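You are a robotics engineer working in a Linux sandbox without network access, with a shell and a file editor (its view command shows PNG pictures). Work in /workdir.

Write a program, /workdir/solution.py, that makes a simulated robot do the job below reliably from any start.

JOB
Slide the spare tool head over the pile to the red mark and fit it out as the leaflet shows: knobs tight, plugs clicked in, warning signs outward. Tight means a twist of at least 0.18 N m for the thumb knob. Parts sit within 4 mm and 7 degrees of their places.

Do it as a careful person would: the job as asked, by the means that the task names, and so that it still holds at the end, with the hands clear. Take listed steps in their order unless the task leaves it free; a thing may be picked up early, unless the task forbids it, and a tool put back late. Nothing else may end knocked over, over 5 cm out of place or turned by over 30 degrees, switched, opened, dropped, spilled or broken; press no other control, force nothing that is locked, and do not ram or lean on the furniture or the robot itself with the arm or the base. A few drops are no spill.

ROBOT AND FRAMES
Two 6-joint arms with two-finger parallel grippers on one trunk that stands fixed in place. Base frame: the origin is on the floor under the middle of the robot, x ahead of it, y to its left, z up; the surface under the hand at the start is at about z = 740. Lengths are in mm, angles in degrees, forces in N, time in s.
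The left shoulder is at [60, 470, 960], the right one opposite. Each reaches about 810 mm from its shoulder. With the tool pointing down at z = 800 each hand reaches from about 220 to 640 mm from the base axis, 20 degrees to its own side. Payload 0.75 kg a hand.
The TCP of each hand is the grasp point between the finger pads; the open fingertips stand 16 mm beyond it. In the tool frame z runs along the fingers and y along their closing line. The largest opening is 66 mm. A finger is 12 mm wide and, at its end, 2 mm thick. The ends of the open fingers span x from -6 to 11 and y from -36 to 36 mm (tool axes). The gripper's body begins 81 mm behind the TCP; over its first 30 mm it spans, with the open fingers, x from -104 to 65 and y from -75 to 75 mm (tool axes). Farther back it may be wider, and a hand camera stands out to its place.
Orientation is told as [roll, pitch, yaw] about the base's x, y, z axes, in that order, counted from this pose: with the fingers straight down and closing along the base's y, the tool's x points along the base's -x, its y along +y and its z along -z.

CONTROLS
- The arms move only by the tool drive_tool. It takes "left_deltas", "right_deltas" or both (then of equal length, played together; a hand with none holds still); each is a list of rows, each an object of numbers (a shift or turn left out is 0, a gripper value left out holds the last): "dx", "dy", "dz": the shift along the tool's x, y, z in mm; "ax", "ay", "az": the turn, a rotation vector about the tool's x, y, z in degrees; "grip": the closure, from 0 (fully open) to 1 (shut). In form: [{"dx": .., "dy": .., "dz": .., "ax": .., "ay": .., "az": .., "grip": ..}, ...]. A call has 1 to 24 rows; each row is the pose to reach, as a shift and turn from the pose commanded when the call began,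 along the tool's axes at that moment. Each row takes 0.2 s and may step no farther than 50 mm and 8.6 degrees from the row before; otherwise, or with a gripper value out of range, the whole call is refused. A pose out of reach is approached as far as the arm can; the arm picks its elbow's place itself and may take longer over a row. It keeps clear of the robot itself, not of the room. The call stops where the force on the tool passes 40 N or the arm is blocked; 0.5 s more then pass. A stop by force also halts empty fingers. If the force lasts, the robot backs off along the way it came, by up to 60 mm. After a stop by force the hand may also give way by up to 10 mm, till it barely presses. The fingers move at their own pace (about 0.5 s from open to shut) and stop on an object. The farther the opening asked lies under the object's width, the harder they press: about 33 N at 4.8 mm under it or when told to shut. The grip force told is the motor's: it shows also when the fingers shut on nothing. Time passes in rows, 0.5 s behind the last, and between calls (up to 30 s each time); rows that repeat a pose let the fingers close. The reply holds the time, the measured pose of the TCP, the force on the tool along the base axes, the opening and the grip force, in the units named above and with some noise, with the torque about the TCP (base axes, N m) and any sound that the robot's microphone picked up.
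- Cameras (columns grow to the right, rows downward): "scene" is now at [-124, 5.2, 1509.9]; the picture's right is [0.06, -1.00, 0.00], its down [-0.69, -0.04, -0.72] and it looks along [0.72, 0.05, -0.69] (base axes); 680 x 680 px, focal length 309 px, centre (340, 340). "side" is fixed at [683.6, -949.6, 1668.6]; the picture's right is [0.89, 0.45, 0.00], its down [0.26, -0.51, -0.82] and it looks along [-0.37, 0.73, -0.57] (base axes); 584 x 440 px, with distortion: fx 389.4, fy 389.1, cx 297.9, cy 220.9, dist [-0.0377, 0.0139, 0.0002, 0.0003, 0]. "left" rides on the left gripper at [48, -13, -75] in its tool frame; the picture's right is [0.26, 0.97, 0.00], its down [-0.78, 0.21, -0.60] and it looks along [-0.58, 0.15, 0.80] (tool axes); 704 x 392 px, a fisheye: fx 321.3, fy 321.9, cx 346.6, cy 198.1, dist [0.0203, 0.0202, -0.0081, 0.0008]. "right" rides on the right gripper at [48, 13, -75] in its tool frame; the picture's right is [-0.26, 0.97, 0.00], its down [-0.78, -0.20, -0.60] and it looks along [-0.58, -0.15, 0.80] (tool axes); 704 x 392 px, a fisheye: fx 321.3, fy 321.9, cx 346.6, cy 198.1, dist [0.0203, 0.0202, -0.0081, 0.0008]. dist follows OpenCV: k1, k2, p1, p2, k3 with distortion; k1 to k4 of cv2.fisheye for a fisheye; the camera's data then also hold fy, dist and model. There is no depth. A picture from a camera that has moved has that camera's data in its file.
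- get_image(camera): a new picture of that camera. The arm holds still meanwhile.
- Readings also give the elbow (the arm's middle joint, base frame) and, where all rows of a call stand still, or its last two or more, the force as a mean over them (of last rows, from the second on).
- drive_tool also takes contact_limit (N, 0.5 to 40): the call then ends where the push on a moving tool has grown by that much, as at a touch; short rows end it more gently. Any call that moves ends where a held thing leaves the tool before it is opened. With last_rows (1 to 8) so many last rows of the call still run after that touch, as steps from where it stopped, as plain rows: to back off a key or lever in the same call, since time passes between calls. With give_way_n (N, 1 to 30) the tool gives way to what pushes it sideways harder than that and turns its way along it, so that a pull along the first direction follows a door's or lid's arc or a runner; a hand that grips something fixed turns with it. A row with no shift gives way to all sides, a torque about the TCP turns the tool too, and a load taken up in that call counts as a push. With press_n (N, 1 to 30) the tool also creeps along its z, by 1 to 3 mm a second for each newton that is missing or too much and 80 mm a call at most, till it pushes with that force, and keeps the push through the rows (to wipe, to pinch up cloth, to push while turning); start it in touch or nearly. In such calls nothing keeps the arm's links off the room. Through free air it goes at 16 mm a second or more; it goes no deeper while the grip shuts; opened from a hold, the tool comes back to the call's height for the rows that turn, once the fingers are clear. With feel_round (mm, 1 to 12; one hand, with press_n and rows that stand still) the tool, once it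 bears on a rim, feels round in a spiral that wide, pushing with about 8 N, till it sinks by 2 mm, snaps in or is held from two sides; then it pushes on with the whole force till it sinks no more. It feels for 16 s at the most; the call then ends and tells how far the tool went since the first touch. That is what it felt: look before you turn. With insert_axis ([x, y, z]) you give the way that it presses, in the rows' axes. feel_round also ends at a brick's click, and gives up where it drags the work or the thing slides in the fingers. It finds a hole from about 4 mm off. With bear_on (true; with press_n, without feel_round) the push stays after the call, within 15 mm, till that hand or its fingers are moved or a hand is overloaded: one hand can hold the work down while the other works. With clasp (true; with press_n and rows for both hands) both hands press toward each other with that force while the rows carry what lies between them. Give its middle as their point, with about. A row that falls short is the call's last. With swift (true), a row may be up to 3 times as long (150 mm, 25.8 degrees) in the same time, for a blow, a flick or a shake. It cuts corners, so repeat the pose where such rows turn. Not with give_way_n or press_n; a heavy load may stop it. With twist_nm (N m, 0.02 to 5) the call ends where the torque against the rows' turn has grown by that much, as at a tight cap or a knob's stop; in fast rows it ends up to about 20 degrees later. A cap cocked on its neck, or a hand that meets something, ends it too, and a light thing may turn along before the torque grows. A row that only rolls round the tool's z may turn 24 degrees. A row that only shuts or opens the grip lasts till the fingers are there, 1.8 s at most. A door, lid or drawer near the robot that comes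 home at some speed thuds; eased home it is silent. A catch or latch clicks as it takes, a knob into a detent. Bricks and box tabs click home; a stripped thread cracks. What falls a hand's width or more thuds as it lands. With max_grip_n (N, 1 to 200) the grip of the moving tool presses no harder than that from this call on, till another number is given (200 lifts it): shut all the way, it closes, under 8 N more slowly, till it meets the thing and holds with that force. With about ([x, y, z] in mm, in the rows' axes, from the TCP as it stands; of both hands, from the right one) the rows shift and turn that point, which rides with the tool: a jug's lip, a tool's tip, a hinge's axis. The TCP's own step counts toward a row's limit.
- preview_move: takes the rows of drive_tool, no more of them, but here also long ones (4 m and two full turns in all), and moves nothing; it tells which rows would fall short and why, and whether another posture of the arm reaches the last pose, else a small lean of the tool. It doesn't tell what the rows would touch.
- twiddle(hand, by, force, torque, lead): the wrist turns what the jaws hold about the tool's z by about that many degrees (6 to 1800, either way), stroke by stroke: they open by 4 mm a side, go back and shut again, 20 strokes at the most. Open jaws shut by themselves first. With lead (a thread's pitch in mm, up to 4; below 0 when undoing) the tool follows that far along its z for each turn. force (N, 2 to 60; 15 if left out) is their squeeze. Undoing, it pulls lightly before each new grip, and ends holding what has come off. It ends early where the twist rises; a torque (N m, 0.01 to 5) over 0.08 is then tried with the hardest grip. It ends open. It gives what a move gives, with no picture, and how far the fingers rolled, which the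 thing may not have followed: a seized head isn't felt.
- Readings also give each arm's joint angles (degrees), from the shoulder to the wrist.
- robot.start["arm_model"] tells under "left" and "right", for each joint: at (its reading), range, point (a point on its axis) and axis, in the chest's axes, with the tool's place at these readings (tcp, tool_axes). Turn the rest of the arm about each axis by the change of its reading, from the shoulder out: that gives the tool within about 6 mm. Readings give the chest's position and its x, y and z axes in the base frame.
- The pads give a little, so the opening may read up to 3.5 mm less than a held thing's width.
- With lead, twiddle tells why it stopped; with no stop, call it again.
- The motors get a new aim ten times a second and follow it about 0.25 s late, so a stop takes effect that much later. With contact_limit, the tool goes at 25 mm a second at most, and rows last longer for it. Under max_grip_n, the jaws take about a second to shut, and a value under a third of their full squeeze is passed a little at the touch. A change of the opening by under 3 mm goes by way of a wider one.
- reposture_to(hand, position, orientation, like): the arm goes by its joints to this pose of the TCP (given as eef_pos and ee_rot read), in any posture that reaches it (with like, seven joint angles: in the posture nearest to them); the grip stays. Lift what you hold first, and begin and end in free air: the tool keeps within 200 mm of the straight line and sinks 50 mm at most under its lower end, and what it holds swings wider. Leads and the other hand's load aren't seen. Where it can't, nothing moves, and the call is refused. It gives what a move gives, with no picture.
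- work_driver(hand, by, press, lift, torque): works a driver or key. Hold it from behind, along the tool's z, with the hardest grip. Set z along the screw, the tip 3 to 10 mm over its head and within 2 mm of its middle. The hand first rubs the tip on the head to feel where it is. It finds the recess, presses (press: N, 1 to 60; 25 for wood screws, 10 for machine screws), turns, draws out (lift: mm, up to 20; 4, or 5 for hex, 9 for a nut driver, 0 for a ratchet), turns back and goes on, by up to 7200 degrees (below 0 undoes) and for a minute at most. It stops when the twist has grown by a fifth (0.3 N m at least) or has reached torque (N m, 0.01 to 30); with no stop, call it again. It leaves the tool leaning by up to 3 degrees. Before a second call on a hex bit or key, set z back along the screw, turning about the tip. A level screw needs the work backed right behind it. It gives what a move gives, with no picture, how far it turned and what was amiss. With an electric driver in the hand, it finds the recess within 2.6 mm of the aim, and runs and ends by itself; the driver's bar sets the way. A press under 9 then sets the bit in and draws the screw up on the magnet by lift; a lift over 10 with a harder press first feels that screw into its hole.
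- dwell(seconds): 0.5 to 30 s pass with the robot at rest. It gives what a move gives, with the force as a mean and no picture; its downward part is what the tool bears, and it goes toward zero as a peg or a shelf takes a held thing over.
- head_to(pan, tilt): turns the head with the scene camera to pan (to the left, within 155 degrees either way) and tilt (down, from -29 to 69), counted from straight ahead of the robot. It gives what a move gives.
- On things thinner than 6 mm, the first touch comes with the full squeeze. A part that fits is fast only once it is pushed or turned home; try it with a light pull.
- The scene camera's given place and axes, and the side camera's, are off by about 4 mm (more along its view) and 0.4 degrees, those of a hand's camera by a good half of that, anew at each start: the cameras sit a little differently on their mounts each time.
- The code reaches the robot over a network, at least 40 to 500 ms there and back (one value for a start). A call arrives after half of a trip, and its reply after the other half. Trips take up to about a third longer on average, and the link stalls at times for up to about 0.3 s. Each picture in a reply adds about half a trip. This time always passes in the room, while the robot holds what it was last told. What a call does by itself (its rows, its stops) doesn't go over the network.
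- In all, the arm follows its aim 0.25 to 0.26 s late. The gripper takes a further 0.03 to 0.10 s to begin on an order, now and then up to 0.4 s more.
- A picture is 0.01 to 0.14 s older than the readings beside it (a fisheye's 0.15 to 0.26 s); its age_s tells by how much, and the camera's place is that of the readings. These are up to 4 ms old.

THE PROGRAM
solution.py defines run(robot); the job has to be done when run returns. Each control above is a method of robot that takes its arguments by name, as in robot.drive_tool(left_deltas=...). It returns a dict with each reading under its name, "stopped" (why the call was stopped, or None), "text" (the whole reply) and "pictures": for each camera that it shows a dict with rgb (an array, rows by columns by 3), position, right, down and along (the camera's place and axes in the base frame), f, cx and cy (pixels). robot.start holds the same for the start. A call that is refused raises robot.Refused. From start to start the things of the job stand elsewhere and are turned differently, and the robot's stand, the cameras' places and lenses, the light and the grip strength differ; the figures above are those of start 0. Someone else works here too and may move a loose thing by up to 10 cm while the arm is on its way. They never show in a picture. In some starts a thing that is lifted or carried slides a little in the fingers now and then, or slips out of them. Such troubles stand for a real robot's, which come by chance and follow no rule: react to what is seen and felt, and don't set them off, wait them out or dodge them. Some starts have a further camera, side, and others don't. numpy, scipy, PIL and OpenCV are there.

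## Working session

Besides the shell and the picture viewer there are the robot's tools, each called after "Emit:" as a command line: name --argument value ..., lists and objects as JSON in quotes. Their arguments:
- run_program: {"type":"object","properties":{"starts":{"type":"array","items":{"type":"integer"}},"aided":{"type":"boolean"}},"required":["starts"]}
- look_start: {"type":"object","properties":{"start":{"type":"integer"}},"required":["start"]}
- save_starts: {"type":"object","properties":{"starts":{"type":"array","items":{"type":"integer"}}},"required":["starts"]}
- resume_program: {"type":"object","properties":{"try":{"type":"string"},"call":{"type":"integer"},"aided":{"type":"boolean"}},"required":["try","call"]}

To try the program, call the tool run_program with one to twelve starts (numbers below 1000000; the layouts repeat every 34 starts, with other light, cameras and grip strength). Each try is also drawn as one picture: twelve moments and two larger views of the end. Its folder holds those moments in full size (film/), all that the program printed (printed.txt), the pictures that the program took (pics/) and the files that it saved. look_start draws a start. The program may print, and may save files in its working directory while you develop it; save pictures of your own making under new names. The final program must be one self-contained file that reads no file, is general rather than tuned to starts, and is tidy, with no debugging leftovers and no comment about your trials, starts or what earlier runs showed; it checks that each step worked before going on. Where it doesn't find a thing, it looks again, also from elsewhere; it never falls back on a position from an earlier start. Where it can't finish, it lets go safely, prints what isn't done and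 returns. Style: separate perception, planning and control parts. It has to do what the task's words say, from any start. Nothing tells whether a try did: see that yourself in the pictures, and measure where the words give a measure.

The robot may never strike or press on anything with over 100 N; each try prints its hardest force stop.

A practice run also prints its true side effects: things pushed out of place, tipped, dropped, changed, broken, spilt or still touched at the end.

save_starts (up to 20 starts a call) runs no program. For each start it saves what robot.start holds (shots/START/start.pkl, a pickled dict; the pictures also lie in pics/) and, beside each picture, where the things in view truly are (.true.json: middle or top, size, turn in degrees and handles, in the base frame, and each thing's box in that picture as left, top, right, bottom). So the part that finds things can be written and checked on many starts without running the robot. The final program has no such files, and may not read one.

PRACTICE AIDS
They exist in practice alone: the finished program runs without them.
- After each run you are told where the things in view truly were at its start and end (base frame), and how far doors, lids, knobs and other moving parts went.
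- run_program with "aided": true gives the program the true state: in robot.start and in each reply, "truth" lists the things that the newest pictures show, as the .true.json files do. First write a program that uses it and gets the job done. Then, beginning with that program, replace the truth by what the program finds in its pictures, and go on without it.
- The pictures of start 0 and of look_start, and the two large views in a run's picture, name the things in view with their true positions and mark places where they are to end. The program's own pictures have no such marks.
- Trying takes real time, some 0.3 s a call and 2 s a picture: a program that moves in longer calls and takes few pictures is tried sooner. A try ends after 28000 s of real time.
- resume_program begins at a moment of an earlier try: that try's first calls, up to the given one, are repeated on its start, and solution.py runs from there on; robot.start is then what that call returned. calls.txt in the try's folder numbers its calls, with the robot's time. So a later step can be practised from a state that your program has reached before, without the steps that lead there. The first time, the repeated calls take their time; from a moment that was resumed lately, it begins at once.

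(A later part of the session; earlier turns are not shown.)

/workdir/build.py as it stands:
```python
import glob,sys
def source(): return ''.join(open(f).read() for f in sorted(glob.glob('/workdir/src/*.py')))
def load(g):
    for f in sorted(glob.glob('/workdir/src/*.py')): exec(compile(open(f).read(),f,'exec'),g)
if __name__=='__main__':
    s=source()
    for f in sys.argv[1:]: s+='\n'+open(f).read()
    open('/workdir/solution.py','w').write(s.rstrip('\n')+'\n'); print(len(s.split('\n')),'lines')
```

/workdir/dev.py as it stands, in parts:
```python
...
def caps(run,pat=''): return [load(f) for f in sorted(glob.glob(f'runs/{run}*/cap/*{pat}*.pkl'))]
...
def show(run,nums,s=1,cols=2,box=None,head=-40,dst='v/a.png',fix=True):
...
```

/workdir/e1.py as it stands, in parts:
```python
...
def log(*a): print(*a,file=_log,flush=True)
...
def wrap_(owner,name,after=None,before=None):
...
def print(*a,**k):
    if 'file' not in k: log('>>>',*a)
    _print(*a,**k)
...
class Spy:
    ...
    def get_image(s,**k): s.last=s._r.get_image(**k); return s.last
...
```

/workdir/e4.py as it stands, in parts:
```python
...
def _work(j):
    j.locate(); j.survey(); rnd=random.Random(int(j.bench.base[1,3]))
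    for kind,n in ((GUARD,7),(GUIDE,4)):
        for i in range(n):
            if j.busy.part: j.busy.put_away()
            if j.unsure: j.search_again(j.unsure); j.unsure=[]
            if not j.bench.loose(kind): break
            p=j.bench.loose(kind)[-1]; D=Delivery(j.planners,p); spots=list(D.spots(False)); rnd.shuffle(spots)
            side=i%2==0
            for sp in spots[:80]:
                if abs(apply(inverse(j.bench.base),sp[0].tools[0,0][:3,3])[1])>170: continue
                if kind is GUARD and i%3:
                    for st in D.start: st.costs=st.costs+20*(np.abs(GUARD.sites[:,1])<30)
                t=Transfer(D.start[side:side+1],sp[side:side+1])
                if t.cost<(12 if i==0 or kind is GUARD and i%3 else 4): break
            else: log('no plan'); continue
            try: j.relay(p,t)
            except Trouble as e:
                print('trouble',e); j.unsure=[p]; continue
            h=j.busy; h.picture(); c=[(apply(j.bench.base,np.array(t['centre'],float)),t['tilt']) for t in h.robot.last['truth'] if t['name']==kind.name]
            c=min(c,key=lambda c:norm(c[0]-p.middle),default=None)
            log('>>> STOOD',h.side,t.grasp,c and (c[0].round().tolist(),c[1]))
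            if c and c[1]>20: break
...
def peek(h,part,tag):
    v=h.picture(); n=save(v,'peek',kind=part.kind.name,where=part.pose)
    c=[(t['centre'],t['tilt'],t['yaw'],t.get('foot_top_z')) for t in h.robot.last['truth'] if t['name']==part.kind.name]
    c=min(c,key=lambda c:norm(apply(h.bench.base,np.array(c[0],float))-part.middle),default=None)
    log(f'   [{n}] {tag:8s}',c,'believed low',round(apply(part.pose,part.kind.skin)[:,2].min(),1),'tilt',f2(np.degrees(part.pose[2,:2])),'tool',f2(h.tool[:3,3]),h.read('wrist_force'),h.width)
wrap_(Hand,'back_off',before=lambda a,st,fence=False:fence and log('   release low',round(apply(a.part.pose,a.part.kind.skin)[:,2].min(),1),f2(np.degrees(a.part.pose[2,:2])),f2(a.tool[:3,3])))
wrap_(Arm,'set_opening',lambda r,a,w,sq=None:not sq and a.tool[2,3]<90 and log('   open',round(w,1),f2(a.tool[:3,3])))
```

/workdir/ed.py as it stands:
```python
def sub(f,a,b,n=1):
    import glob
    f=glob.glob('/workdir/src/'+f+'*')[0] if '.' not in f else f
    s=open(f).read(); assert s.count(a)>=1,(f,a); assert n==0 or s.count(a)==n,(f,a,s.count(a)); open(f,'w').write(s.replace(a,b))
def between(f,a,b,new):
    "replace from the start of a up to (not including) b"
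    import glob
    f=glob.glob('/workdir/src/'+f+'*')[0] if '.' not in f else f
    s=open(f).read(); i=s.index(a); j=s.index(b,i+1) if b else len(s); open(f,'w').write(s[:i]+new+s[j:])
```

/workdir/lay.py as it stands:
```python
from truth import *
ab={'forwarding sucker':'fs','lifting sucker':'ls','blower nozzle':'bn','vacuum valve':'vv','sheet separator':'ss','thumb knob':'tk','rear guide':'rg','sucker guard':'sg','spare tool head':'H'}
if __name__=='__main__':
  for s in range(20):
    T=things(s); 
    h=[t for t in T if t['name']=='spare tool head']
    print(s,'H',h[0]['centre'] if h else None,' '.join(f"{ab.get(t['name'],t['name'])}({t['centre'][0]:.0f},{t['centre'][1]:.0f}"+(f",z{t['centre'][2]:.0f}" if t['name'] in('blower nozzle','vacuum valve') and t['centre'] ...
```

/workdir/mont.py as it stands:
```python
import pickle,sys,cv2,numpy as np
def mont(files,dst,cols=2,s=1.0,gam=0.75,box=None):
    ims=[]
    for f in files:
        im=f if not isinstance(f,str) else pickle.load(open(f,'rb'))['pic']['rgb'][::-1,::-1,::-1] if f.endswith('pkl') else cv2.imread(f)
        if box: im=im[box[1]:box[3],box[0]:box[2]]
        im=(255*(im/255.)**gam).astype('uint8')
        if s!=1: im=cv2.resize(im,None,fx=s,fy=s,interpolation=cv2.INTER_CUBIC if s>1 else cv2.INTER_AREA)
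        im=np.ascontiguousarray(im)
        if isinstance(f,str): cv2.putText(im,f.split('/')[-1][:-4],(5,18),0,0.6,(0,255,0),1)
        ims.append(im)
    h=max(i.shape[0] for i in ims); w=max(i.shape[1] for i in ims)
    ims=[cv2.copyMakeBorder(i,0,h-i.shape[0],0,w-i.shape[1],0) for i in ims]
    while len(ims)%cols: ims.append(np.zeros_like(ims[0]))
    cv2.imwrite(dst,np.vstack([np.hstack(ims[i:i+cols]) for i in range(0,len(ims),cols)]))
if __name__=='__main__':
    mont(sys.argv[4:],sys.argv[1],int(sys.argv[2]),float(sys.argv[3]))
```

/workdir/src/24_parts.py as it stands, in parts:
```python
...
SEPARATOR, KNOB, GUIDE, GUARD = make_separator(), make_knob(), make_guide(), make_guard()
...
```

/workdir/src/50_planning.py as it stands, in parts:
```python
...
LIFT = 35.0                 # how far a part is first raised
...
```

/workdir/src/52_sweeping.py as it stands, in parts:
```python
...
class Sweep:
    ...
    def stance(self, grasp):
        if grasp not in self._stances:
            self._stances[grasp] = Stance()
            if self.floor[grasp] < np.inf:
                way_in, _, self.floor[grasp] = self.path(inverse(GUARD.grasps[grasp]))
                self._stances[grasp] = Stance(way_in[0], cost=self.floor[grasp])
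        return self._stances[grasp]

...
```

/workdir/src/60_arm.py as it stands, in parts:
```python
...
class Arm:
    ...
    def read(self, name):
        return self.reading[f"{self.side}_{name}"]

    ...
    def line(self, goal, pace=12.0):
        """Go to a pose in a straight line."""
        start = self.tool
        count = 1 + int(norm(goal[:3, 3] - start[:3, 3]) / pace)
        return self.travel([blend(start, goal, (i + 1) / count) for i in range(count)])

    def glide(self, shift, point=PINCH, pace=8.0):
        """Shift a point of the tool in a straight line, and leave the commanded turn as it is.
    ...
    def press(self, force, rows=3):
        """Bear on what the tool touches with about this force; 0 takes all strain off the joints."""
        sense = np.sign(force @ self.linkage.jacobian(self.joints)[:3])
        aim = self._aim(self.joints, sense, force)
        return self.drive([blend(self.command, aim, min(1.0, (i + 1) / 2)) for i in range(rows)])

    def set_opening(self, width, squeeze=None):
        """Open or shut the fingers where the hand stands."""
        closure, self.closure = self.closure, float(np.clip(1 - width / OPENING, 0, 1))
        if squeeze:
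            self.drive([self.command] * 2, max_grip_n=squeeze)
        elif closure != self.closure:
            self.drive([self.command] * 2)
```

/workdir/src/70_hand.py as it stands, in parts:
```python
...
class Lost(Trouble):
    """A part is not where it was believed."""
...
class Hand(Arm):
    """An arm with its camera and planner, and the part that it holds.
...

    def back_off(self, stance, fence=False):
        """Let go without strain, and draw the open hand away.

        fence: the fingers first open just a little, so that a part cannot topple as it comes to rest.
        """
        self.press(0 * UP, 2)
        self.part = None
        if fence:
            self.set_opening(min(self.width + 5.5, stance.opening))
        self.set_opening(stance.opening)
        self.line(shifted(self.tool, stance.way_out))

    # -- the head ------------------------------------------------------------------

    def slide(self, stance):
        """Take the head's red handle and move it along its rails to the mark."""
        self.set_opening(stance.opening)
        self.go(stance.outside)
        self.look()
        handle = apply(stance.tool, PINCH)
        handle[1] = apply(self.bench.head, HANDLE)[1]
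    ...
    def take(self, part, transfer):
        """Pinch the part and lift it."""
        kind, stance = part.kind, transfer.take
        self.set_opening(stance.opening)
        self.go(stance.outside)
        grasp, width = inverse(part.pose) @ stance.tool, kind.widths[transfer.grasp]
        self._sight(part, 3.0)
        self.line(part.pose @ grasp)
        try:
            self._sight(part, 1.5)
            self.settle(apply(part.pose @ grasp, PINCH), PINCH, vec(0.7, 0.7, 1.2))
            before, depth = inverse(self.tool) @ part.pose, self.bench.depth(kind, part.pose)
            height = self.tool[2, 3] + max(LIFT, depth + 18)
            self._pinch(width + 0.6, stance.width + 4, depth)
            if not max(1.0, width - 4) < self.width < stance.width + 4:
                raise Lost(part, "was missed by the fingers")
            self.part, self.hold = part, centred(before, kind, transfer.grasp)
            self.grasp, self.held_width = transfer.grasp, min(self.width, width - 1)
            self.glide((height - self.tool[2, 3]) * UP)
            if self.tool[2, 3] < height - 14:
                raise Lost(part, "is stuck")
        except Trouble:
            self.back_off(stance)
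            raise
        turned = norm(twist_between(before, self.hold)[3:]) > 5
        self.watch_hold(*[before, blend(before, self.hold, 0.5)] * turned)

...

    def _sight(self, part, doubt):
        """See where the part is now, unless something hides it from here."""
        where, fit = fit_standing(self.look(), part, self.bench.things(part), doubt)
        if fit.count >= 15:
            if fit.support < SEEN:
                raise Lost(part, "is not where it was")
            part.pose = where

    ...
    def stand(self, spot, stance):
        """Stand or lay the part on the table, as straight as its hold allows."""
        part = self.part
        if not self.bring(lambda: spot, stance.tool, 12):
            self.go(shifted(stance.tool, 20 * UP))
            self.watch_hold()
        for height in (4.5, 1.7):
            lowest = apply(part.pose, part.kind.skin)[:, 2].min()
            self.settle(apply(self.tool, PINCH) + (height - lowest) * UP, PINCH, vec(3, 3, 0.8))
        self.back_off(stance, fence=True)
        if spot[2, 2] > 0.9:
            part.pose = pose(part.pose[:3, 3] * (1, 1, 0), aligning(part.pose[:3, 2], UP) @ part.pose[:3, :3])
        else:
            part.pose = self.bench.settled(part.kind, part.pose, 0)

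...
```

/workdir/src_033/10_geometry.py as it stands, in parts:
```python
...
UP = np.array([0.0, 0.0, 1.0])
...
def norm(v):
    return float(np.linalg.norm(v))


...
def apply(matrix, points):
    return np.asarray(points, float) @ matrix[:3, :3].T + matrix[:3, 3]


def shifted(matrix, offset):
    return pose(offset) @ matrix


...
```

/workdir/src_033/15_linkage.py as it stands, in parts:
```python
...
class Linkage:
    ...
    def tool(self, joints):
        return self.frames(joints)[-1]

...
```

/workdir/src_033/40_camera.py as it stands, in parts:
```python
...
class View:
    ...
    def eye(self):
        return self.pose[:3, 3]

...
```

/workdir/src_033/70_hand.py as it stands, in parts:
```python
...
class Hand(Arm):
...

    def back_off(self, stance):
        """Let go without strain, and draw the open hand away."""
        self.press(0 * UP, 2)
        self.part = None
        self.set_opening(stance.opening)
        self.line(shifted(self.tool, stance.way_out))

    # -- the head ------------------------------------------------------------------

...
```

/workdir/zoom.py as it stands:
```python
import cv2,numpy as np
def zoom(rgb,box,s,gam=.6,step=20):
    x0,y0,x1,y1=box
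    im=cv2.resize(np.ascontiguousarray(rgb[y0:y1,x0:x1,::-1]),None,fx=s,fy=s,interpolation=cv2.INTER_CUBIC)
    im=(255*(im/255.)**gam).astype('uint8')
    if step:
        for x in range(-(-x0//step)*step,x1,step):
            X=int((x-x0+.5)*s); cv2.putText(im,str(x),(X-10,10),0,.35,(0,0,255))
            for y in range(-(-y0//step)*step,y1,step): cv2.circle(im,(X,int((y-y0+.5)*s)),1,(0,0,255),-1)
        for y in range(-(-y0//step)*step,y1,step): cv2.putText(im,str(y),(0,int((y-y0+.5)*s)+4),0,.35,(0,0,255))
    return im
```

```bash
cd /workdir; for s in 7 11; do echo "--- $s"; grep "searched" runs/040_start$s/log.txt | cut -c1-330;  tac runs/040_start$s/log.txt | awk '{print} /^== rg/{exit}' | tac | cut -c1-150; done; tail -22 runs/040_start7/calls.txt | tr '\n' ';'
```

```text
--- 7
== searched 26 26 101.4 rg[5 -310 0] rg[5 -400 0] sg[76 -356 0] bn[-99 76 0] bn[124 406 0] vv[-150 358 0] fs[-152 46 0] fs[157 144 0] ls[115 308 0] ls[-50 194 0] tk[-70 -292 0] tk[158 -216 0] ss[-67 -517 0] ss[123 -145 0] missing []
== rg 0 left 1 g 92 20/-130 20/-90 cost 1.2 t 181.5
   [35] pre [2.8 2.7 0.0 -0.0 0.0 -0.3] 0.67 122 cam (0.75, 269)
   [36] pre [0.2 0.4 0.0 -0.0 0.0 -0.0] 0.7 135 cam (0.69, 115)
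   squeeze 5 17.9
   [37] held [-0.7 -0.6 -0.9 -0.4 0.0 0.3] 0.66 122 cam 0.73 w 17.4
   [38] held [0.5 -0.2 -0.4 -0.2 -0.5 -0.2] 0.6 120 cam 0.76 w 17.4
   release low 4.7 [0.5 -1.4] [-148.9 -24.9 75.6]
   open 22.9 [-149.2 -25.3 76.0]
   ! left 219.9 ['heard: thud, thud']
   open 33.5 [-148.8 -24.5 75.9]
   TRUTH forwarding sucker [-296.  143. -724.]
   TRUTH rear guide [-133.   15.    7.]
   TRUTH sucker guard [-182.  -49.    2.]
>>> STOOD left 92 ([-133.0, 15.0, 7.0], 84)
>>> Not done: the head is not at the mark; 2 x sheet separator not fitted; 2 x thumb knob not fitted; 2 x lifting sucker not fitted; 2 x forwarding su
real time 151 robot 226.5 MB 316 cpu 22
--- 11
== searched 26 26 109.3 rg[5 -310 0] rg[5 -400 0] sg[76 -356 0] bn[160 438 0] bn[140 99 0] vv[-3 194 0] fs[-169 196 0] fs[33 429 0] ls[-155 96 0] ls[150 196 0] tk[-116 -259 0] tk[-46 -418 0] ss[-158 -57 0] ss[-120 -393 0] missing []
== rg 0 left 1 g 10 40/-40 40/-90 cost 3.5 t 343.1
   [61] pre [2.6 3.4 0.0 0.0 -0.0 1.0] 0.79 103 cam (0.75, 364)
   [62] pre [0.2 -0.3 0.0 -0.0 0.0 -0.2] 0.77 119 cam (0.59, 168)
   squeeze 5 25.9
   [63] held [-0.1 -0.6 -0.6 -0.1 0.1 0.2] 0.76 114 cam 0.72 w 25.2
   [64] held [1.6 -0.0 3.2 -0.2 1.4 -0.2] 0.74 80 cam 0.61 w 25.2
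   [65] held [0.1 0.1 -0.1 0.3 -0.4 0.1] 0.74 84 cam 0.59 w 25.2
   release low 1.9 [0.8 1.3] [-149.9 47.5 78.5]
   open 30.7 [-150.1 47.2 78.9]
   ! left 379.4 ['heard: thud']
   open 41.5 [-149.6 47.1 79.0]
   TRUTH lifting sucker [-779.  527. -733.]
   TRUTH rear guide [-186.   61.    5.]
>>> STOOD left 10 ([-186.0, 61.0, 5.0], 84)
>>> Not done: the head is not at the mark; 2 x sheet separator not fitted; 2 x thumb knob not fitted; 2 x lifting sucker not fitted; 2 x forwarding su
real time 244 robot 386.5 MB 314 cpu 28
112 197.9 s get_image;113 199.0 s drive_tool;114 199.9 s drive_tool;115 200.8 s drive_tool;116 203.5 s drive_tool;117 204.6 s drive_tool;118 206.3 s drive_tool;119 206.5 s get_image;120 210.6 s drive_tool;121 210.8 s get_image;122 211.9 s drive_tool;123 212.8 s drive_tool;124 213.6 s drive_tool;125 214.5 s drive_tool;126 215.4 s drive_tool;127 216.3 s drive_tool;128 217.3 s drive_tool;129 218.6 s drive_tool;130 219.9 s drive_tool;131 221.6 s drive_tool;132 221.7 s get_image;133 226.5 s drive_tool;
```

```bash
cd /workdir; grep -h -A3 "release" runs/040_start{4,7,11,12}/log.txt | grep -v "^--" | cut -c1-70 | sed 's/   */ /g' | awk '/release/{printf "\n"} {printf "%s |",$0}' | cut -c1-200; echo; tac runs/040_start12/log.txt | awk '{print} /^== rg/{exit}' | tac | cut -c1-150
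```

```text
 release low 1.7 [0.4 -0.5] [-174.3 108.9 51.8] | open 8.4 [-175.1 109.0 51.4] | open 20.0 [-174.7 108.9 53.2] | TRUTH sucker guard [-176. 106. 24.] |
 release low 1.5 [0.8 -0.1] [-177.0 32.9 48.3] | open 8.4 [-176.6 33.0 48.6] | open 20.0 [-177.0 32.8 48.6] | TRUTH sucker guard [-179. 31. 24.] |
 release low 2.1 [-0.2 -0.1] [-178.9 -55.5 52.9] | open 8.4 [-179.5 -56.3 51.9] | open 20.0 [-179.6 -56.4 51.9] | TRUTH sucker guard [-199. -70. 2.] |
 release low 2.3 [-0.9 0.5] [-171.9 68.8 71.2] | open 30.8 [-172.2 68.5 71.6] | open 41.5 [-172.1 68.6 71.7] | TRUTH rear guide [-174. 65. 37.] |
 release low 1.7 [-0.2 0.4] [-150.7 72.2 73.1] | open 22.8 [-150.5 72.5 72.3] | open 33.5 [-150.5 72.5 72.3] | TRUTH rear guide [-152. 71. 37.] |
 release low 2.4 [0.7 1.2] [-148.6 -9.3 76.1] | open 22.8 [-148.6 -10.0 76.1] | open 33.5 [-148.1 -9.9 76.3] | TRUTH rear guide [-150. -12. 36.] |
 release low 2.2 [0.2 0.2] [-173.9 31.6 73.9] | open 22.8 [-175.2 31.4 73.9] | open 33.5 [-174.8 31.6 74.1] | TRUTH rear guide [-180. 28. 37.] |
 release low 2.2 [1.0 0.4] [-172.4 -65.5 51.7] | open 8.4 [-173.2 -64.9 51.7] | open 20.0 [-172.7 -65.2 51.6] |>>> STOOD right 8 ([-182.0, -44.0, 2.0], 90) |
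 release low 2.5 [-0.2 -0.3] [-153.4 134.0 73.3] | open 22.9 [-153.2 133.8 73.4] | open 33.5 [-152.8 134.2 73.8] | TRUTH rear guide [-160. 139. 36.] |
 release low 4.7 [0.5 -1.4] [-148.9 -24.9 75.6] | open 22.9 [-149.2 -25.3 76.0] | ! left 219.9 ['heard: thud, thud'] | open 33.5 [-148.8 -24.5 75.9] |
 release low 2.3 [-0.2 1.1] [-173.3 -158.7 59.5] | open 8.3 [-173.2 -158.9 59.3] | open 20.0 [-173.3 -158.9 59.3] | TRUTH sucker guard [-187. -159. 24.] |
 release low 1.6 [0.6 0.4] [-220.2 2.4 42.5] | open 8.6 [-220.2 2.4 42.3] | open 20.0 [-220.2 2.4 42.4] | TRUTH sucker guard [-187. 1. 22.] |
 release low 1.1 [0.0 -0.8] [-224.7 1.5 40.4] | open 8.3 [-224.7 0.9 40.3] | open 20.0 [-225.1 0.7 38.5] |>>> STOOD right 133 ([-190.0, 0.0, 22.0], 0) |
 release low 1.3 [0.8 0.4] [-147.0 0.1 50.6] | open 8.3 [-147.2 0.9 50.2] | open 20.0 [-147.0 1.1 50.2] | TRUTH sucker guard [-164. 4. 22.] |
 release low 1.1 [0.1 0.1] [-222.6 2.1 44.0] | open 8.6 [-222.6 2.2 44.5] | open 20.0 [-222.6 2.3 44.5] | TRUTH sucker guard [-191. 1. 22.] |
 release low 1.5 [-0.1 -0.6] [-149.6 -159.8 73.5] | open 22.6 [-150.1 -160.0 73.1] | open 33.5 [-149.1 -160.5 73.4] | TRUTH rear guide [-159. -158. 37.] |
 release low 1.9 [0.8 1.3] [-149.9 47.5 78.5] | open 30.7 [-150.1 47.2 78.9] | ! left 379.4 ['heard: thud'] | open 41.5 [-149.6 47.1 79.0] |
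 release low 1.7 [-0.2 0.6] [-146.9 -24.5 51.8] | open 8.5 [-145.8 -24.8 51.6] | open 20.0 [-145.9 -25.2 51.5] | TRUTH sucker guard [-151. -19. 22.] |
 release low 1.2 [-2.4 1.0] [-151.8 139.7 44.0] | open 9.1 [-151.9 138.9 44.5] | open 20.0 [-151.9 138.9 44.4] | TRUTH sucker guard [-153. 98. -1.] |
 release low 1.8 [-0.7 -1.0] [-123.0 -107.8 71.0] | open 23.0 [-122.5 -107.5 70.9] | open 33.5 [-122.3 -108.0 71.5] | TRUTH rear guide [-128. -103. 35.] |

== rg 0 left 1 g 93 30/-90 30/-90 cost 2.6 t 332.1
   [61] pre [0.4 1.1 0.0 0.0 0.0 0.1] 0.66 119 cam (0.74, 221)
   [62] pre [-0.0 -0.5 0.0 -0.0 -0.0 -0.7] 0.67 140 cam (0.71, 98)
   squeeze 5 17.9
>>> trouble the rear guide is stuck
>>> Not done: the head is not at the mark; 2 x sheet separator not fitted; 2 x thumb knob not fitted; 2 x lifting sucker not fitted; 2 x forwarding su
real time 240 robot 362.0 MB 415 cpu 49
```

```bash
cd /workdir; tail -16 runs/040_start12/calls.txt | tr '\n' ';'; ls runs/040_start12 runs/040_start12/film; python -c "
from dev import *
show('040_start12',[61,62],fix=True,head=0,cols=2)
for v in caps('040_start12')[-3:]: print(v.name,v.tool[:3,3],v.d.get('where',np.eye(4))[:3,3])"; cat src/15_linkage.py
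```

```text
178 336.7 s drive_tool;179 337.9 s drive_tool;180 343.1 s drive_tool;181 343.2 s get_image;182 345.0 s drive_tool;183 345.2 s get_image;184 346.2 s drive_tool;185 347.1 s drive_tool;186 348.0 s drive_tool;187 350.2 s drive_tool;188 351.3 s drive_tool;189 353.0 s drive_tool;190 354.1 s drive_tool;191 355.6 s drive_tool;192 357.2 s drive_tool;193 362.0 s drive_tool;runs/040_start12:
calls.txt
cap
film
film.png
log.txt
pics
printed.txt
solution.py

runs/040_start12/film:
00_0s.png
01_18s.png
02_41s.png
03_62s.png
04_81s.png
05_103s.png
06_146s.png
07_192s.png
08_226s.png
09_267s.png
10_313s.png
11_362s.png
060_held [-122.73 -108.04   78.16] [-123.9  -110.19    9.18]
061_pre [-121.62  -96.71  109.42] [-123.78 -109.04    0.  ]
062_pre [-123.11 -107.83   66.4 ] [-123.82 -109.55    0.  ]


DOWNWARD = np.diag([-1.0, 1.0, -1.0])       # the tool's axes at roll, pitch and yaw 0


def leaning(azimuth, lean):
    """Tool axes with the fingers pointing down and, by lean, toward an azimuth."""
    return rot_z(azimuth) @ rot_y(-lean) @ DOWNWARD


class Linkage:
    """One arm's joints: waist, shoulder, elbow, forearm roll, wrist pitch, wrist roll."""

    UPPER, FORE, HAND = vec(59.55, 0, 300), 300.0, 199.8
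    AXES = np.eye(3)[[2, 1, 1, 2, 1, 2]]
    FULL_STRETCH = 605.4    # from the shoulder to the wrist
    STRETCH = 602.0         # the most that is planned for

    def __init__(self, shoulder):
        self.shoulder = np.array(shoulder, float)

    def frames(self, joints):
        """The frame of each joint, and last that of the tool."""
        links = [0 * UP, self.UPPER, 0 * UP, self.FORE * UP, 0 * UP, self.HAND * UP]
        chain = [pose(self.shoulder)]
        for axis, angle, link in zip(self.AXES, joints, links):
            chain.append(chain[-1] @ pose(rotation=turn(axis * angle)) @ pose(link))
        return chain

    def tool(self, joints):
        return self.frames(joints)[-1]

    def jacobian(self, joints):
        """Twist of the tool per degree of each joint."""
        *frames, tool = self.frames(joints)
        axes = np.array([f[:3, :3] @ axis for f, axis in zip(frames, self.AXES)])
        levers = tool[:3, 3] - np.array([f[:3, 3] for f in frames])
        return np.c_[np.radians(np.cross(axes, levers)), axes].T

    def wrist(self, tools):
        """The wrist's place as seen from the shoulder; takes stacks of poses too."""
        return tools[..., :3, 3] - self.HAND * tools[..., :3, 2] - self.shoulder

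    def stretch(self, tools):
        return np.linalg.norm(self.wrist(tools), axis=-1)

    def joints(self, tools):
        """Joint angles, elbow up, for a pose or a stack of poses."""
        x, y, z = np.moveaxis(self.wrist(tools), -1, 0)
        a, b, c = norm(self.UPPER), self.FORE, self.stretch(tools)
        crank = np.arctan2(self.UPPER[0], self.UPPER[2])
        waist = np.arctan2(y, x)
        rise = np.arccos(np.clip((a * a + c * c - b * b) / (2 * a * c), -1, 1))
        shoulder = np.arctan2(np.hypot(x, y), z) - rise - crank
        elbow = np.arccos(np.clip((c * c - a * a - b * b) / (2 * a * b), -1, 1)) + crank
        forearm = Rotation.from_euler("ZY", np.stack([waist, shoulder + elbow], -1)).as_matrix()
        m = np.swapaxes(forearm, -1, -2) @ tools[..., :3, :3]
        return np.degrees(np.stack([
            waist, shoulder, elbow, np.arctan2(m[..., 1, 2], m[..., 0, 2]),
            np.arccos(m[..., 2, 2].clip(-1, 1)), np.arctan2(m[..., 2, 1], -m[..., 2, 0])], -1))

    def strain(self, tools, most=1.0):
        """How awkward the poses are: 0 when easy, inf out of reach or near a joint's end."""
        _, shoulder, elbow, *wrist = np.moveaxis(self.joints(tools), -1, 0)
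        roll, pitch, spin = np.abs(wrist)
        stretch = (self.stretch(tools) - 545) / (self.STRETCH - 545)
        loads = np.array([stretch, stretch, stretch, (shoulder - 55) / 13, (elbow - 135) / 17, (roll - 50) / 55,
                          (32 - pitch) / 18, (pitch - 105) / 17, (spin - 110) / 58])
        return np.where(loads.max(0) <= most, (loads.clip(0) ** 2).sum(0) + (roll + spin) / 200, np.inf)

    def pulled_in(self, tool, spare):
        """The pose, drawn level toward the shoulder as far as the reach demands."""
        wrist = self.wrist(tool)
        room = np.sqrt((self.STRETCH - spare) ** 2 - wrist[2] ** 2)
        level = wrist * (1, 1, 0)
        return shifted(tool, -unit(level) * max(0.0, norm(level) - room))
```

View /workdir/v/a.png

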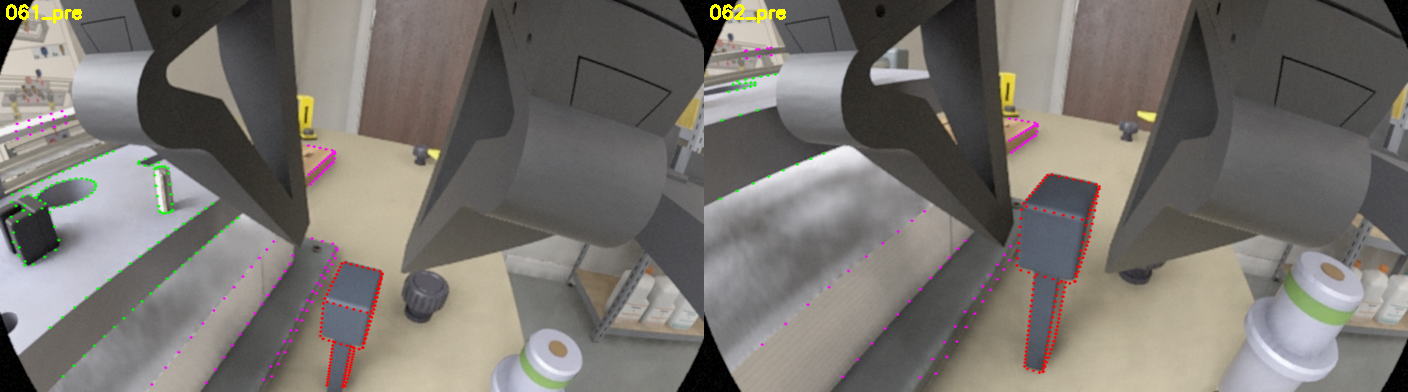

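```bash
cd /workdir; cp solution.py /tmp/sol_keep.py; cat > solution.py <<'EOF'
def run(robot):
    print(robot.start["text"][:900])
    r=robot.get_image(camera="left"); print([t for t in r.get("truth",[]) if "guide" in t["name"]])
EOF
```

```text
(no output)
```

Emit:
resume_program --try "040_start12" --call 189 --aided true

```text
start 12: the program ran to its end; ended at 353 s after 1 calls; force stops 0; side effects: head guide1 is still touched; picture: runs/041_start12/film.png
truly, at the start (base frame, mm): lifting sucker middle [407.0, 382.0, 777.0], turned 27.0 degrees; forwarding sucker middle [713.0, 109.0, 777.0], turned 45.0 degrees; rear guide middle [595.0, -240.0, 777.0], turned -90.0 degrees; lifting sucker middle [532.0, 486.0, 777.0], turned -18.0 degrees; forwarding sucker middle [387.0, -25.0, 777.0], turned -13.0 degrees; sheet separator middle [413.0, -278.0, 774.0], turned -61.0 degrees; rear guide middle [595.0, -330.0, 777.0], turned -90.0 degrees; sucker guard middle [665.0, -285.0, 764.0], turned -90.0 degrees; blower nozzle middle [450.0, 524.0, 763.0], turned -61.0 degrees; thumb knob middle [449.0, -440.0, 754.0], turned 36.0 degrees; blower nozzle middle [421.0, 298.0, 763.0], turned -128.0 degrees; thumb knob middle [430.0, -110.0, 754.0], turned -173.0 degrees; vacuum valve middle [740.0, 262.0, 761.0], turned -15.0 degrees; spare tool head middle [589.0, 71.0, 836.0], slid to 0.0 (shut 0.0, open 40.0)
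truly, at the end (base frame, mm): lifting sucker middle [407.0, 382.0, 777.0], turned 27.0 degrees; forwarding sucker middle [713.0, 109.0, 777.0], turned 45.0 degrees; rear guide middle [595.0, -240.0, 777.0], turned -90.0 degrees; lifting sucker middle [532.0, 486.0, 777.0], turned -18.0 degrees; forwarding sucker middle [387.0, -25.0, 777.0], turned -13.0 degrees; sheet separator middle [413.0, -278.0, 774.0], turned -61.0 degrees; rear guide middle [462.0, -36.0, 801.0], turned -90.0 degrees; sucker guard middle [443.0, 163.0, 742.0], turned -110.0 degrees; blower nozzle middle [450.0, 524.0, 763.0], turned -61.0 degrees; thumb knob middle [449.0, -440.0, 754.0], turned 36.0 degrees; thumb knob middle [430.0, -110.0, 754.0], turned -173.0 degrees; vacuum valve middle [740.0, 262.0, 761.0], turned -15.0 degrees; spare tool head middle [589.0, 71.0, 836.0], slid to 0.0 (shut 0.0, open 40.0); leaflet middle [888.0, 20.0, 873.0], turned -86.0 degrees
truly, parts that move: spare tool head slides from 0 (shut) to 40 (open) mm: 0 at the start, 0 to 0 on the way, 0 at the end
time_s: 353.0
left_eef_pos: [463.6, -33.5, 832.6]
left_ee_rot: [-2.2, -27.9, -88.7]
left_wrist_force: [-0.3, -0.5, -9.5]
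left_moment: [-0.27, -0.15, 0.09]
left_width: 17.5
left_finger_force: 23.5
left_joint angles: [45.1, 57.7, 0.0, 43.9, 23.5, 61.1, -52.6]
left_elbow: [262.0, 268.2, 1069.9]
right_eef_pos: [330.9, -492.7, 1061.7]
right_ee_rot: [2.4, -10.3, -5.1]
right_wrist_force: [4.1, 0.3, 0.8]
right_moment: [0.02, 0.0, -0.03]
right_width: 33.5
right_finger_force: 0.1
right_joint angles: [-6.7, -23.3, 0.0, 113.5, 2.7, 79.6, -2.2]
right_elbow: [-3.1, -462.0, 1258.9]
left joints allow a turn about the tool's z of: [120.0, -220.0]
chest position: [0.1, 0.1, 959.9]
chest axes: [[1.0, 0.0, 0.0], [0.0, 1.0, 0.0], [0.0, 0.0, 1.0]]
[{'name': 'rear guide', 'centre': [595.0, -240.0, 777.0], 'size': [26.0, 18.0, 74.0], 'yaw': -90.0, 'tilt': 0, 'foot_top_z': [740.0, 814.0]}, {'name': 'rear guide', 'centre': [462.0, -36.0, 801.0], 'size': [26.0, 18.0, 74.0], 'yaw': -90.0, 'tilt': 2, 'foot_top_z': [764.0, 839.0]}]
```

```bash
cd /workdir; cat > /tmp/e.py <<'EOF'
from ed import *
between('70','    def back_off(self, stance, fence','    # -- the head','''    def back_off(self, stance):
        """Let go without strain, and draw the open hand away."""
        self.press(0 * UP, 2)
        self.part = None
        self.set_opening(stance.opening)
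        self.line(shifted(self.tool, stance.way_out))

''')
sub('70','''        self.back_off(stance, fence=True)
''','''        self.set_opening(0, 2)
        self.glide(-3.5 * UP, pace=1.5)
        self.back_off(stance)
''')
sub('70','''        """Stand or lay the part on the table, as straight as its hold allows."""''','''        """Stand or lay the part on the table. At the last it slides in a slack grip, which strains nothing."""''')
sub('70','''            height = self.tool[2, 3] + max(LIFT, depth + 18)
''','''            low = self.tool
''')
sub('70','''            self.glide((height - self.tool[2, 3]) * UP)
            if self.tool[2, 3] < height - 14:
                raise Lost(part, "is stuck")
''','''            if not self._rise(low[2, 3] + max(LIFT, depth + 18)):
                self.line(low)
                raise Lost(part, "is stuck")
''')
sub('70','''    def _sight(self, part''','''    def _rise(self, height):
        """Lift the hand, making up for the sag under its load. False if it is held down."""
        self.glide((height - self.tool[2, 3]) * UP)
        if self.tool[2, 3] < height - 8:
            self.glide(min(15.0, height - self.tool[2, 3]) * UP)
        return self.tool[2, 3] > height - 14

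    def _sight(self, part''')
s=open('e4.py').read()
s=s[:s.index("wrap_(Hand,'back_off'")].replace('((GUARD,7),(GUIDE,4))','((GUARD,9),)')
s+='''
HELD=[None]
def _bo(self,stance):
    part=self.part
    peek(self,part,'down'); self.press(0*UP,2); peek(self,part,'eased'); self.part=None
    self.set_opening(stance.opening); peek(self,part,'open'); self.line(shifted(self.tool, stance.way_out))
Hand.back_off=_bo
wrap_(Arm,'set_opening',lambda r,a,w,sq=None:sq==2 and peek(a,a.part,'slack'),lambda a,w,sq=None:sq==2 and peek(a,a.part,'near'))
'''
s=s.replace("    c=min(c,key=lambda c:norm(apply(h.bench.base,np.array(c[0],float))-part.middle),default=None)\n    log(f'   [{n}] {tag:8s}',c,","    c=min(c,key=lambda c:norm(apply(h.bench.base,np.array(c[0],float))-part.middle),default=None)\n    log(f'   [{n}] PK {tag:6s}',c and (c[1],c[3][0]),")
open('e4.py','w').write(s)
EOF
python /tmp/e.py; python build.py e1.py e4.py
```

```text
2878 lines
```

Emit:
run_program --starts '[4,7,11,12]' --aided true

```text
start 4: the program ran to its end; ended at 174 s after 104 calls; force stops 0; side effects: none; picture: runs/042_start4/film.png
truly, at the start (base frame, mm): lifting sucker middle [325.0, 169.0, 777.0], turned 121.0 degrees; forwarding sucker middle [659.0, 39.0, 777.0], turned 74.0 degrees; sheet separator middle [422.0, -469.0, 774.0], turned 170.0 degrees; rear guide middle [545.0, -340.0, 777.0], turned -90.0 degrees; lifting sucker middle [366.0, 325.0, 777.0], turned 28.0 degrees; forwarding sucker middle [670.0, 148.0, 777.0], turned -146.0 degrees; sheet separator middle [450.0, -267.0, 774.0], turned -22.0 degrees; rear guide middle [545.0, -430.0, 777.0], turned -90.0 degrees; sucker guard middle [615.0, -385.0, 764.0], turned -90.0 degrees; blower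 nozzle middle [376.0, 122.0, 763.0], turned 40.0 degrees; thumb knob middle [516.0, -578.0, 754.0], turned -115.0 degrees; blower nozzle middle [401.0, 161.0, 763.0], turned 145.0 degrees; thumb knob middle [379.0, -306.0, 754.0], turned 89.0 degrees; vacuum valve middle [450.0, 179.0, 761.0], turned 6.0 degrees; spare tool head middle [539.0, -29.0, 836.0], slid to 0.0 (shut 0.0, open 40.0)
truly, at the end (base frame, mm): lifting sucker middle [325.0, 169.0, 777.0], turned 121.0 degrees; forwarding sucker middle [659.0, 39.0, 777.0], turned 74.0 degrees; sheet separator middle [422.0, -469.0, 774.0], turned 170.0 degrees; rear guide middle [545.0, -340.0, 777.0], turned -90.0 degrees; lifting sucker middle [366.0, 325.0, 777.0], turned 28.0 degrees; forwarding sucker middle [670.0, 148.0, 777.0], turned -146.0 degrees; sheet separator middle [450.0, -267.0, 774.0], turned -22.0 degrees; rear guide middle [545.0, -430.0, 777.0], turned -90.0 degrees; sucker guard middle [366.0, 17.0, 742.0], turned -1.0 degrees; thumb knob middle [516.0, -578.0, 754.0], turned -115.0 degrees; thumb knob middle [379.0, -306.0, 754.0], turned 89.0 degrees; vacuum valve middle [450.0, 179.0, 761.0], turned 6.0 degrees
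truly, parts that move: spare tool head slides from 0 (shut) to 40 (open) mm: 0 at the start, 0 to 0 on the way, 0 at the end
Not done: the head is not at the mark; 2 x sheet separator not fitted; 2 x thumb knob not fitted; 2 x lifting sucker not fitted; 2 x forwarding sucker not fitted; 1 x vacuum valve not fitted; 2 x blower nozzle not fitted; 1 x sucker guard not fitted; 2 x rear guide not fitted.

start 7: the program ran to its end; ended at 194 s after 119 calls; force stops 0; side effects: none; picture: runs/042_start7/film.png
truly, at the start (base frame, mm): lifting sucker middle [489.0, 215.0, 777.0], turned -39.0 degrees; forwarding sucker middle [696.0, 164.0, 777.0], turned 0.0 degrees; sheet separator middle [680.0, -130.0, 774.0], turned 73.0 degrees; rear guide middle [545.0, -290.0, 777.0], turned -90.0 degrees; lifting sucker middle [655.0, 328.0, 777.0], turned -130.0 degrees; forwarding sucker middle [388.0, 65.0, 777.0], turned 170.0 degrees; sheet separator middle [477.0, -479.0, 774.0], turned 169.0 degrees; rear guide middle [545.0, -380.0, 777.0], turned -90.0 degrees; sucker guard middle [615.0, -335.0, 764.0], turned -90.0 degrees; blower nozzle middle [663.0, 425.0, 763.0], turned -41.0 degrees; thumb knob middle [699.0, -195.0, 754.0], turned 16.0 degrees; blower nozzle middle [441.0, 96.0, 763.0], turned 53.0 degrees; thumb knob middle [471.0, -272.0, 754.0], turned 70.0 degrees; vacuum valve middle [390.0, 378.0, 761.0], turned -33.0 degrees; spare tool head middle [539.0, 21.0, 836.0], slid to 0.0 (shut 0.0, open 40.0)
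truly, at the end (base frame, mm): lifting sucker middle [489.0, 215.0, 777.0], turned -39.0 degrees; forwarding sucker middle [696.0, 164.0, 777.0], turned 0.0 degrees; sheet separator middle [680.0, -130.0, 774.0], turned 73.0 degrees; rear guide middle [545.0, -290.0, 777.0], turned -90.0 degrees; lifting sucker middle [655.0, 328.0, 777.0], turned -130.0 degrees; forwarding sucker middle [388.0, 65.0, 777.0], turned 170.0 degrees; sheet separator middle [477.0, -479.0, 774.0], turned 169.0 degrees; rear guide middle [545.0, -380.0, 777.0], turned -90.0 degrees; sucker guard middle [383.0, 160.0, 742.0], turned -88.0 degrees; blower nozzle middle [663.0, 425.0, 763.0], turned -41.0 degrees; thumb knob middle [699.0, -195.0, 754.0], turned 16.0 degrees; blower nozzle middle [441.0, 96.0, 763.0], turned 53.0 degrees; thumb knob middle [471.0, -272.0, 754.0], turned 70.0 degrees; vacuum valve middle [390.0, 378.0, 761.0], turned -33.0 degrees
truly, parts that move: spare tool head slides from 0 (shut) to 40 (open) mm: 0 at the start, 0 to 0 on the way, 0 at the end
Not done: the head is not at the mark; 2 x sheet separator not fitted; 2 x thumb knob not fitted; 2 x lifting sucker not fitted; 2 x forwarding sucker not fitted; 1 x vacuum valve not fitted; 2 x blower nozzle not fitted; 1 x sucker guard not fitted; 2 x rear guide not fitted.

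start 11: the program ran to its end; ended at 197 s after 119 calls; force stops 0; side effects: none; picture: runs/042_start11/film.png
truly, at the start (base frame, mm): lifting sucker middle [434.0, 166.0, 777.0], turned -51.0 degrees; forwarding sucker middle [421.0, 265.0, 777.0], turned 34.0 degrees; sheet separator middle [418.0, 2.0, 774.0], turned -51.0 degrees; rear guide middle [595.0, -240.0, 777.0], turned -90.0 degrees; lifting sucker middle [739.0, 266.0, 777.0], turned 140.0 degrees; forwarding sucker middle [622.0, 498.0, 777.0], turned -127.0 degrees; sheet separator middle [452.0, -328.0, 774.0], turned -72.0 degrees; rear guide middle [595.0, -330.0, 777.0], turned -90.0 degrees; sucker guard middle [665.0, -285.0, 764.0], turned -90.0 degrees; blower nozzle middle [750.0, 507.0, 763.0], turned -124.0 degrees; thumb knob middle [474.0, -189.0, 754.0], turned -96.0 degrees; blower nozzle middle [730.0, 169.0, 763.0], turned 168.0 degrees; thumb knob middle [545.0, -348.0, 754.0], turned -160.0 degrees; vacuum valve middle [587.0, 263.0, 761.0], turned -146.0 degrees; spare tool head middle [589.0, 71.0, 836.0], slid to 0.0 (shut 0.0, open 40.0)
truly, at the end (base frame, mm): lifting sucker middle [434.0, 166.0, 777.0], turned -51.0 degrees; forwarding sucker middle [421.0, 265.0, 777.0], turned 34.0 degrees; sheet separator middle [418.0, 2.0, 774.0], turned -51.0 degrees; rear guide middle [595.0, -240.0, 777.0], turned -90.0 degrees; lifting sucker middle [739.0, 266.0, 777.0], turned 140.0 degrees; forwarding sucker middle [622.0, 498.0, 777.0], turned -127.0 degrees; sheet separator middle [452.0, -328.0, 774.0], turned -72.0 degrees; rear guide middle [595.0, -330.0, 777.0], turned -90.0 degrees; sucker guard middle [395.0, 87.0, 742.0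], turned -128.0 degrees; blower nozzle middle [750.0, 507.0, 763.0], turned -124.0 degrees; thumb knob middle [474.0, -189.0, 754.0], turned -96.0 degrees; blower nozzle middle [730.0, 169.0, 763.0], turned 168.0 degrees; thumb knob middle [545.0, -348.0, 754.0], turned -160.0 degrees; vacuum valve middle [587.0, 263.0, 761.0], turned -146.0 degrees
truly, parts that move: spare tool head slides from 0 (shut) to 40 (open) mm: 0 at the start, 0 to 0 on the way, 0 at the end
Not done: the head is not at the mark; 2 x sheet separator not fitted; 2 x thumb knob not fitted; 2 x lifting sucker not fitted; 2 x forwarding sucker not fitted; 1 x vacuum valve not fitted; 2 x blower nozzle not fitted; 1 x sucker guard not fitted; 2 x rear guide not fitted.

start 12: the program ran to its end; ended at 339 s after 167 calls; force stops 0; side effects: none; picture: runs/042_start12/film.png
truly, at the start (base frame, mm): lifting sucker middle [407.0, 382.0, 777.0], turned 27.0 degrees; forwarding sucker middle [713.0, 109.0, 777.0], turned 45.0 degrees; rear guide middle [595.0, -240.0, 777.0], turned -90.0 degrees; lifting sucker middle [532.0, 486.0, 777.0], turned -18.0 degrees; forwarding sucker middle [387.0, -25.0, 777.0], turned -13.0 degrees; sheet separator middle [413.0, -278.0, 774.0], turned -61.0 degrees; rear guide middle [595.0, -330.0, 777.0], turned -90.0 degrees; sucker guard middle [665.0, -285.0, 764.0], turned -90.0 degrees; blower nozzle middle [450.0, 524.0, 763.0], turned -61.0 degrees; thumb knob middle [449.0, -440.0, 754.0], turned 36.0 degrees; blower nozzle middle [421.0, 298.0, 763.0], turned -128.0 degrees; thumb knob middle [430.0, -110.0, 754.0], turned -173.0 degrees; vacuum valve middle [740.0, 262.0, 761.0], turned -15.0 degrees; spare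 tool head middle [589.0, 71.0, 836.0], slid to 0.0 (shut 0.0, open 40.0)
truly, at the end (base frame, mm): lifting sucker middle [407.0, 382.0, 777.0], turned 27.0 degrees; forwarding sucker middle [713.0, 109.0, 777.0], turned 45.0 degrees; rear guide middle [595.0, -240.0, 777.0], turned -90.0 degrees; lifting sucker middle [532.0, 486.0, 777.0], turned -18.0 degrees; forwarding sucker middle [387.0, -25.0, 777.0], turned -13.0 degrees; sheet separator middle [413.0, -278.0, 774.0], turned -61.0 degrees; rear guide middle [595.0, -330.0, 777.0], turned -90.0 degrees; sucker guard middle [449.0, 163.0, 742.0], turned -109.0 degrees; blower nozzle middle [450.0, 524.0, 763.0], turned -61.0 degrees; thumb knob middle [449.0, -440.0, 754.0], turned 36.0 degrees; blower nozzle middle [421.0, 298.0, 763.0], turned -128.0 degrees; thumb knob middle [430.0, -110.0, 754.0], turned -173.0 degrees; vacuum valve middle [740.0, 262.0, 761.0], turned -15.0 degrees
truly, parts that move: spare tool head slides from 0 (shut) to 40 (open) mm: 0 at the start, 0 to 0 on the way, 0 at the end
Not done: the head is not at the mark; 2 x sheet separator not fitted; 2 x thumb knob not fitted; 2 x lifting sucker not fitted; 2 x forwarding sucker not fitted; 1 x vacuum valve not fitted; 2 x blower nozzle not fitted; 1 x sucker guard not fitted; 2 x rear guide not fitted.
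```

```bash
cd /workdir; for s in 4 7 11 12; do echo; echo "--- $s"; grep "STOOD\|^== [sr]g\|>>> t\|  !\|PK" runs/042_start$s/log.txt | sed 's/\[[0-9]*\] PK//; s/believed low/L/; s/tilt//; s/tool//; s/   */ /g;' | cut -c1-110; done | head -130
```

```text
--- 4
== sg 0 right 1 g 70 10/-90 10/-0 cost 2.5 t 133.7
 near (1, 740.0) L 1.3 [-1.1 0.4] [-173.9 27.5 53.5] [-9.6, -14.6, 1.9] 2.9
 slack (1, 740.0) L 1.1 [-1.0 0.6] [-173.3 26.9 53.5] [-3.8, -6.2, 1.6] 3.7
 down (1, 740.0) L -4.2 [-0.8 0.2] [-173.5 25.6 47.7] [5.5, 8.8, 2.8] 3.8
 eased (1, 740.0) L -4.2 [-0.9 0.2] [-173.6 25.6 47.7] [-4.1, -7.0, -1.2] 3.8
 open (11, 740.0) L -4.2 [-0.9 0.2] [-173.8 25.3 47.8] [-4.6, -7.8, -1.0] 19.8
>>> STOOD right 70 ([-177.0, 45.0, 5.0], 90)

--- 7
== sg 0 right 1 g 10 40/90 40/90 cost 4.3 t 107.9
 near (1, 740.0) L 1.5 [0.0 -0.4] [-176.8 132.6 48.1] [6.0, 8.8, 1.9] 2.9
 slack (0, 740.0) L -0.6 [-0.1 -0.2] [-176.5 132.4 45.7] [8.5, 14.5, 0.6] 3.9
 down (0, 740.0) L -0.8 [0.3 -0.2] [-175.3 133.5 45.7] [-12.7, -19.9, 4.4] 3.9
 eased (0, 743.0) L 2.3 [0.3 -0.2] [-175.3 134.4 48.7] [-10.6, -15.4, 0.7] 3.9
 open (0, 740.0) L 2.3 [0.3 -0.2] [-173.7 134.5 49.1] [-7.4, -11.7, 0.3] 19.8
>>> STOOD right 10 ([-183.0, 135.0, 23.0], 0)
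== sg 0 left 1 g 128 35/90 35/90 cost 4.2 t 153.2
 near (0, 740.0) L 1.8 [-0.2 -0.5] [-179.0 189.0 40.5] [4.6, -1.2, 5.4] 2.9
 slack (1, 740.0) L 1.5 [-0.2 -0.5] [-179.5 189.3 40.2] [-1.2, -0.8, 4.9] 3.9
 down (0, 740.0) L -1.0 [-0.8 0.0] [-178.1 188.1 37.4] [-9.1, 4.4, 5.7] 3.9
 eased (0, 740.0) L -1.1 [-0.8 0.1] [-178.0 188.1 37.4] [0.6, -0.8, -0.6] 3.9
 open (12, 740.0) L -1.1 [-0.8 0.1] [-178.2 188.3 37.5] [0.8, 0.2, -1.6] 19.8
>>> STOOD left 128 ([-167.0, 140.0, 1.0], 90)

--- 11
== sg 0 right 1 g 8 28/97 20/0 cost 4.5 t 109.0
 near (2, 740.0) L 1.5 [-1.0 1.2] [-171.9 -157.6 57.3] [7.0, 9.3, 1.0] 2.8
 slack (1, 740.0) L 1.2 [-1.1 1.3] [-171.8 -157.8 56.5] [6.3, 9.3, -0.3] 3.8
 down (1, 740.0) L -1.8 [-1.9 1.7] [-171.1 -157.4 54.0] [4.5, 6.5, 5.2] 3.8
 eased (2, 740.0) L -2.2 [-1.8 1.7] [-171.1 -157.8 53.8] [-1.4, -1.7, -1.5] 3.8
 open (0, 740.0) L -2.2 [-1.8 1.7] [-171.0 -157.8 53.9] [-1.3, -3.3, -2.1] 19.9
>>> STOOD right 8 ([-187.0, -156.0, 20.0], 0)
== sg 0 left 1 g 132 36/-173 35/-130 cost 8.1 t 153.6
 near (0, 742.0) L 1.0 [-0.4 -0.8] [-209.0 -31.9 44.4] [3.1, -7.1, 3.8] 3.5
 slack (0, 742.0) L 0.3 [-0.4 -0.8] [-209.1 -31.6 43.9] [2.1, -6.1, 2.3] 3.5
 down (1, 740.0) L -1.6 [-0.6 -0.7] [-208.5 -32.8 41.9] [-8.6, 17.4, 3.0] 3.5
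 eased (1, 740.0) L -1.6 [-0.6 -0.7] [-208.5 -32.7 41.8] [-1.1, 5.3, -0.9] 3.5
 open (12, 740.0) L -1.6 [-0.6 -0.7] [-209.5 -33.0 41.2] [-5.5, 9.8, -0.4] 20.3
>>> STOOD left 132 ([-209.0, 16.0, -3.0], 90)

--- 12
== sg 0 right 1 g 9 32/84 30/90 cost 5.2 t 258.2
 near (1, 740.0) L 2.4 [0.0 0.2] [-146.4 -25.2 49.8] [3.1, 4.0, 4.5] 3.0
 slack (0, 740.0) L 1.2 [0.0 0.2] [-146.6 -25.3 48.8] [7.4, 8.5, 4.6] 3.9
 down (0, 740.0) L -1.2 [0.1 0.0] [-145.8 -24.0 46.7] [-9.4, -10.7, 4.2] 3.9
 eased (0, 742.0) L 0.5 [0.0 -0.1] [-145.3 -23.9 48.4] [-14.6, -14.9, -0.6] 3.9
 open (0, 740.0) L 0.5 [0.0 -0.1] [-144.0 -23.3 47.5] [12.0, 13.1, -1.8] 19.8
>>> STOOD right 9 ([-151.0, -21.0, 23.0], 0)
== sg 0 left 1 g 128 36/83 35/90 cost 6.9 t 298.6
 near (11, 740.0) L 1.8 [-0.9 -1.1] [-149.0 138.2 40.2] [-9.1, 4.9, 7.9] 3.4
 slack (11, 740.0) L 1.8 [-0.9 -1.2] [-148.7 138.1 40.2] [-7.2, 4.5, 7.0] 3.4
 down (9, 740.0) L 0.9 [-0.8 -1.4] [-147.4 135.8 39.2] [-10.1, 3.6, 9.4] 3.5
 eased (10, 740.0) L 0.7 [-0.6 -1.5] [-146.7 136.2 39.2] [1.5, -1.6, -1.5] 3.4
 open (90, 740.0) L 0.7 [-0.6 -1.5] [-146.6 136.2 39.6] [4.8, -1.9, -1.6] 20.4
>>> STOOD left 128 ([-148.0, 98.0, 0.0], 90)
```

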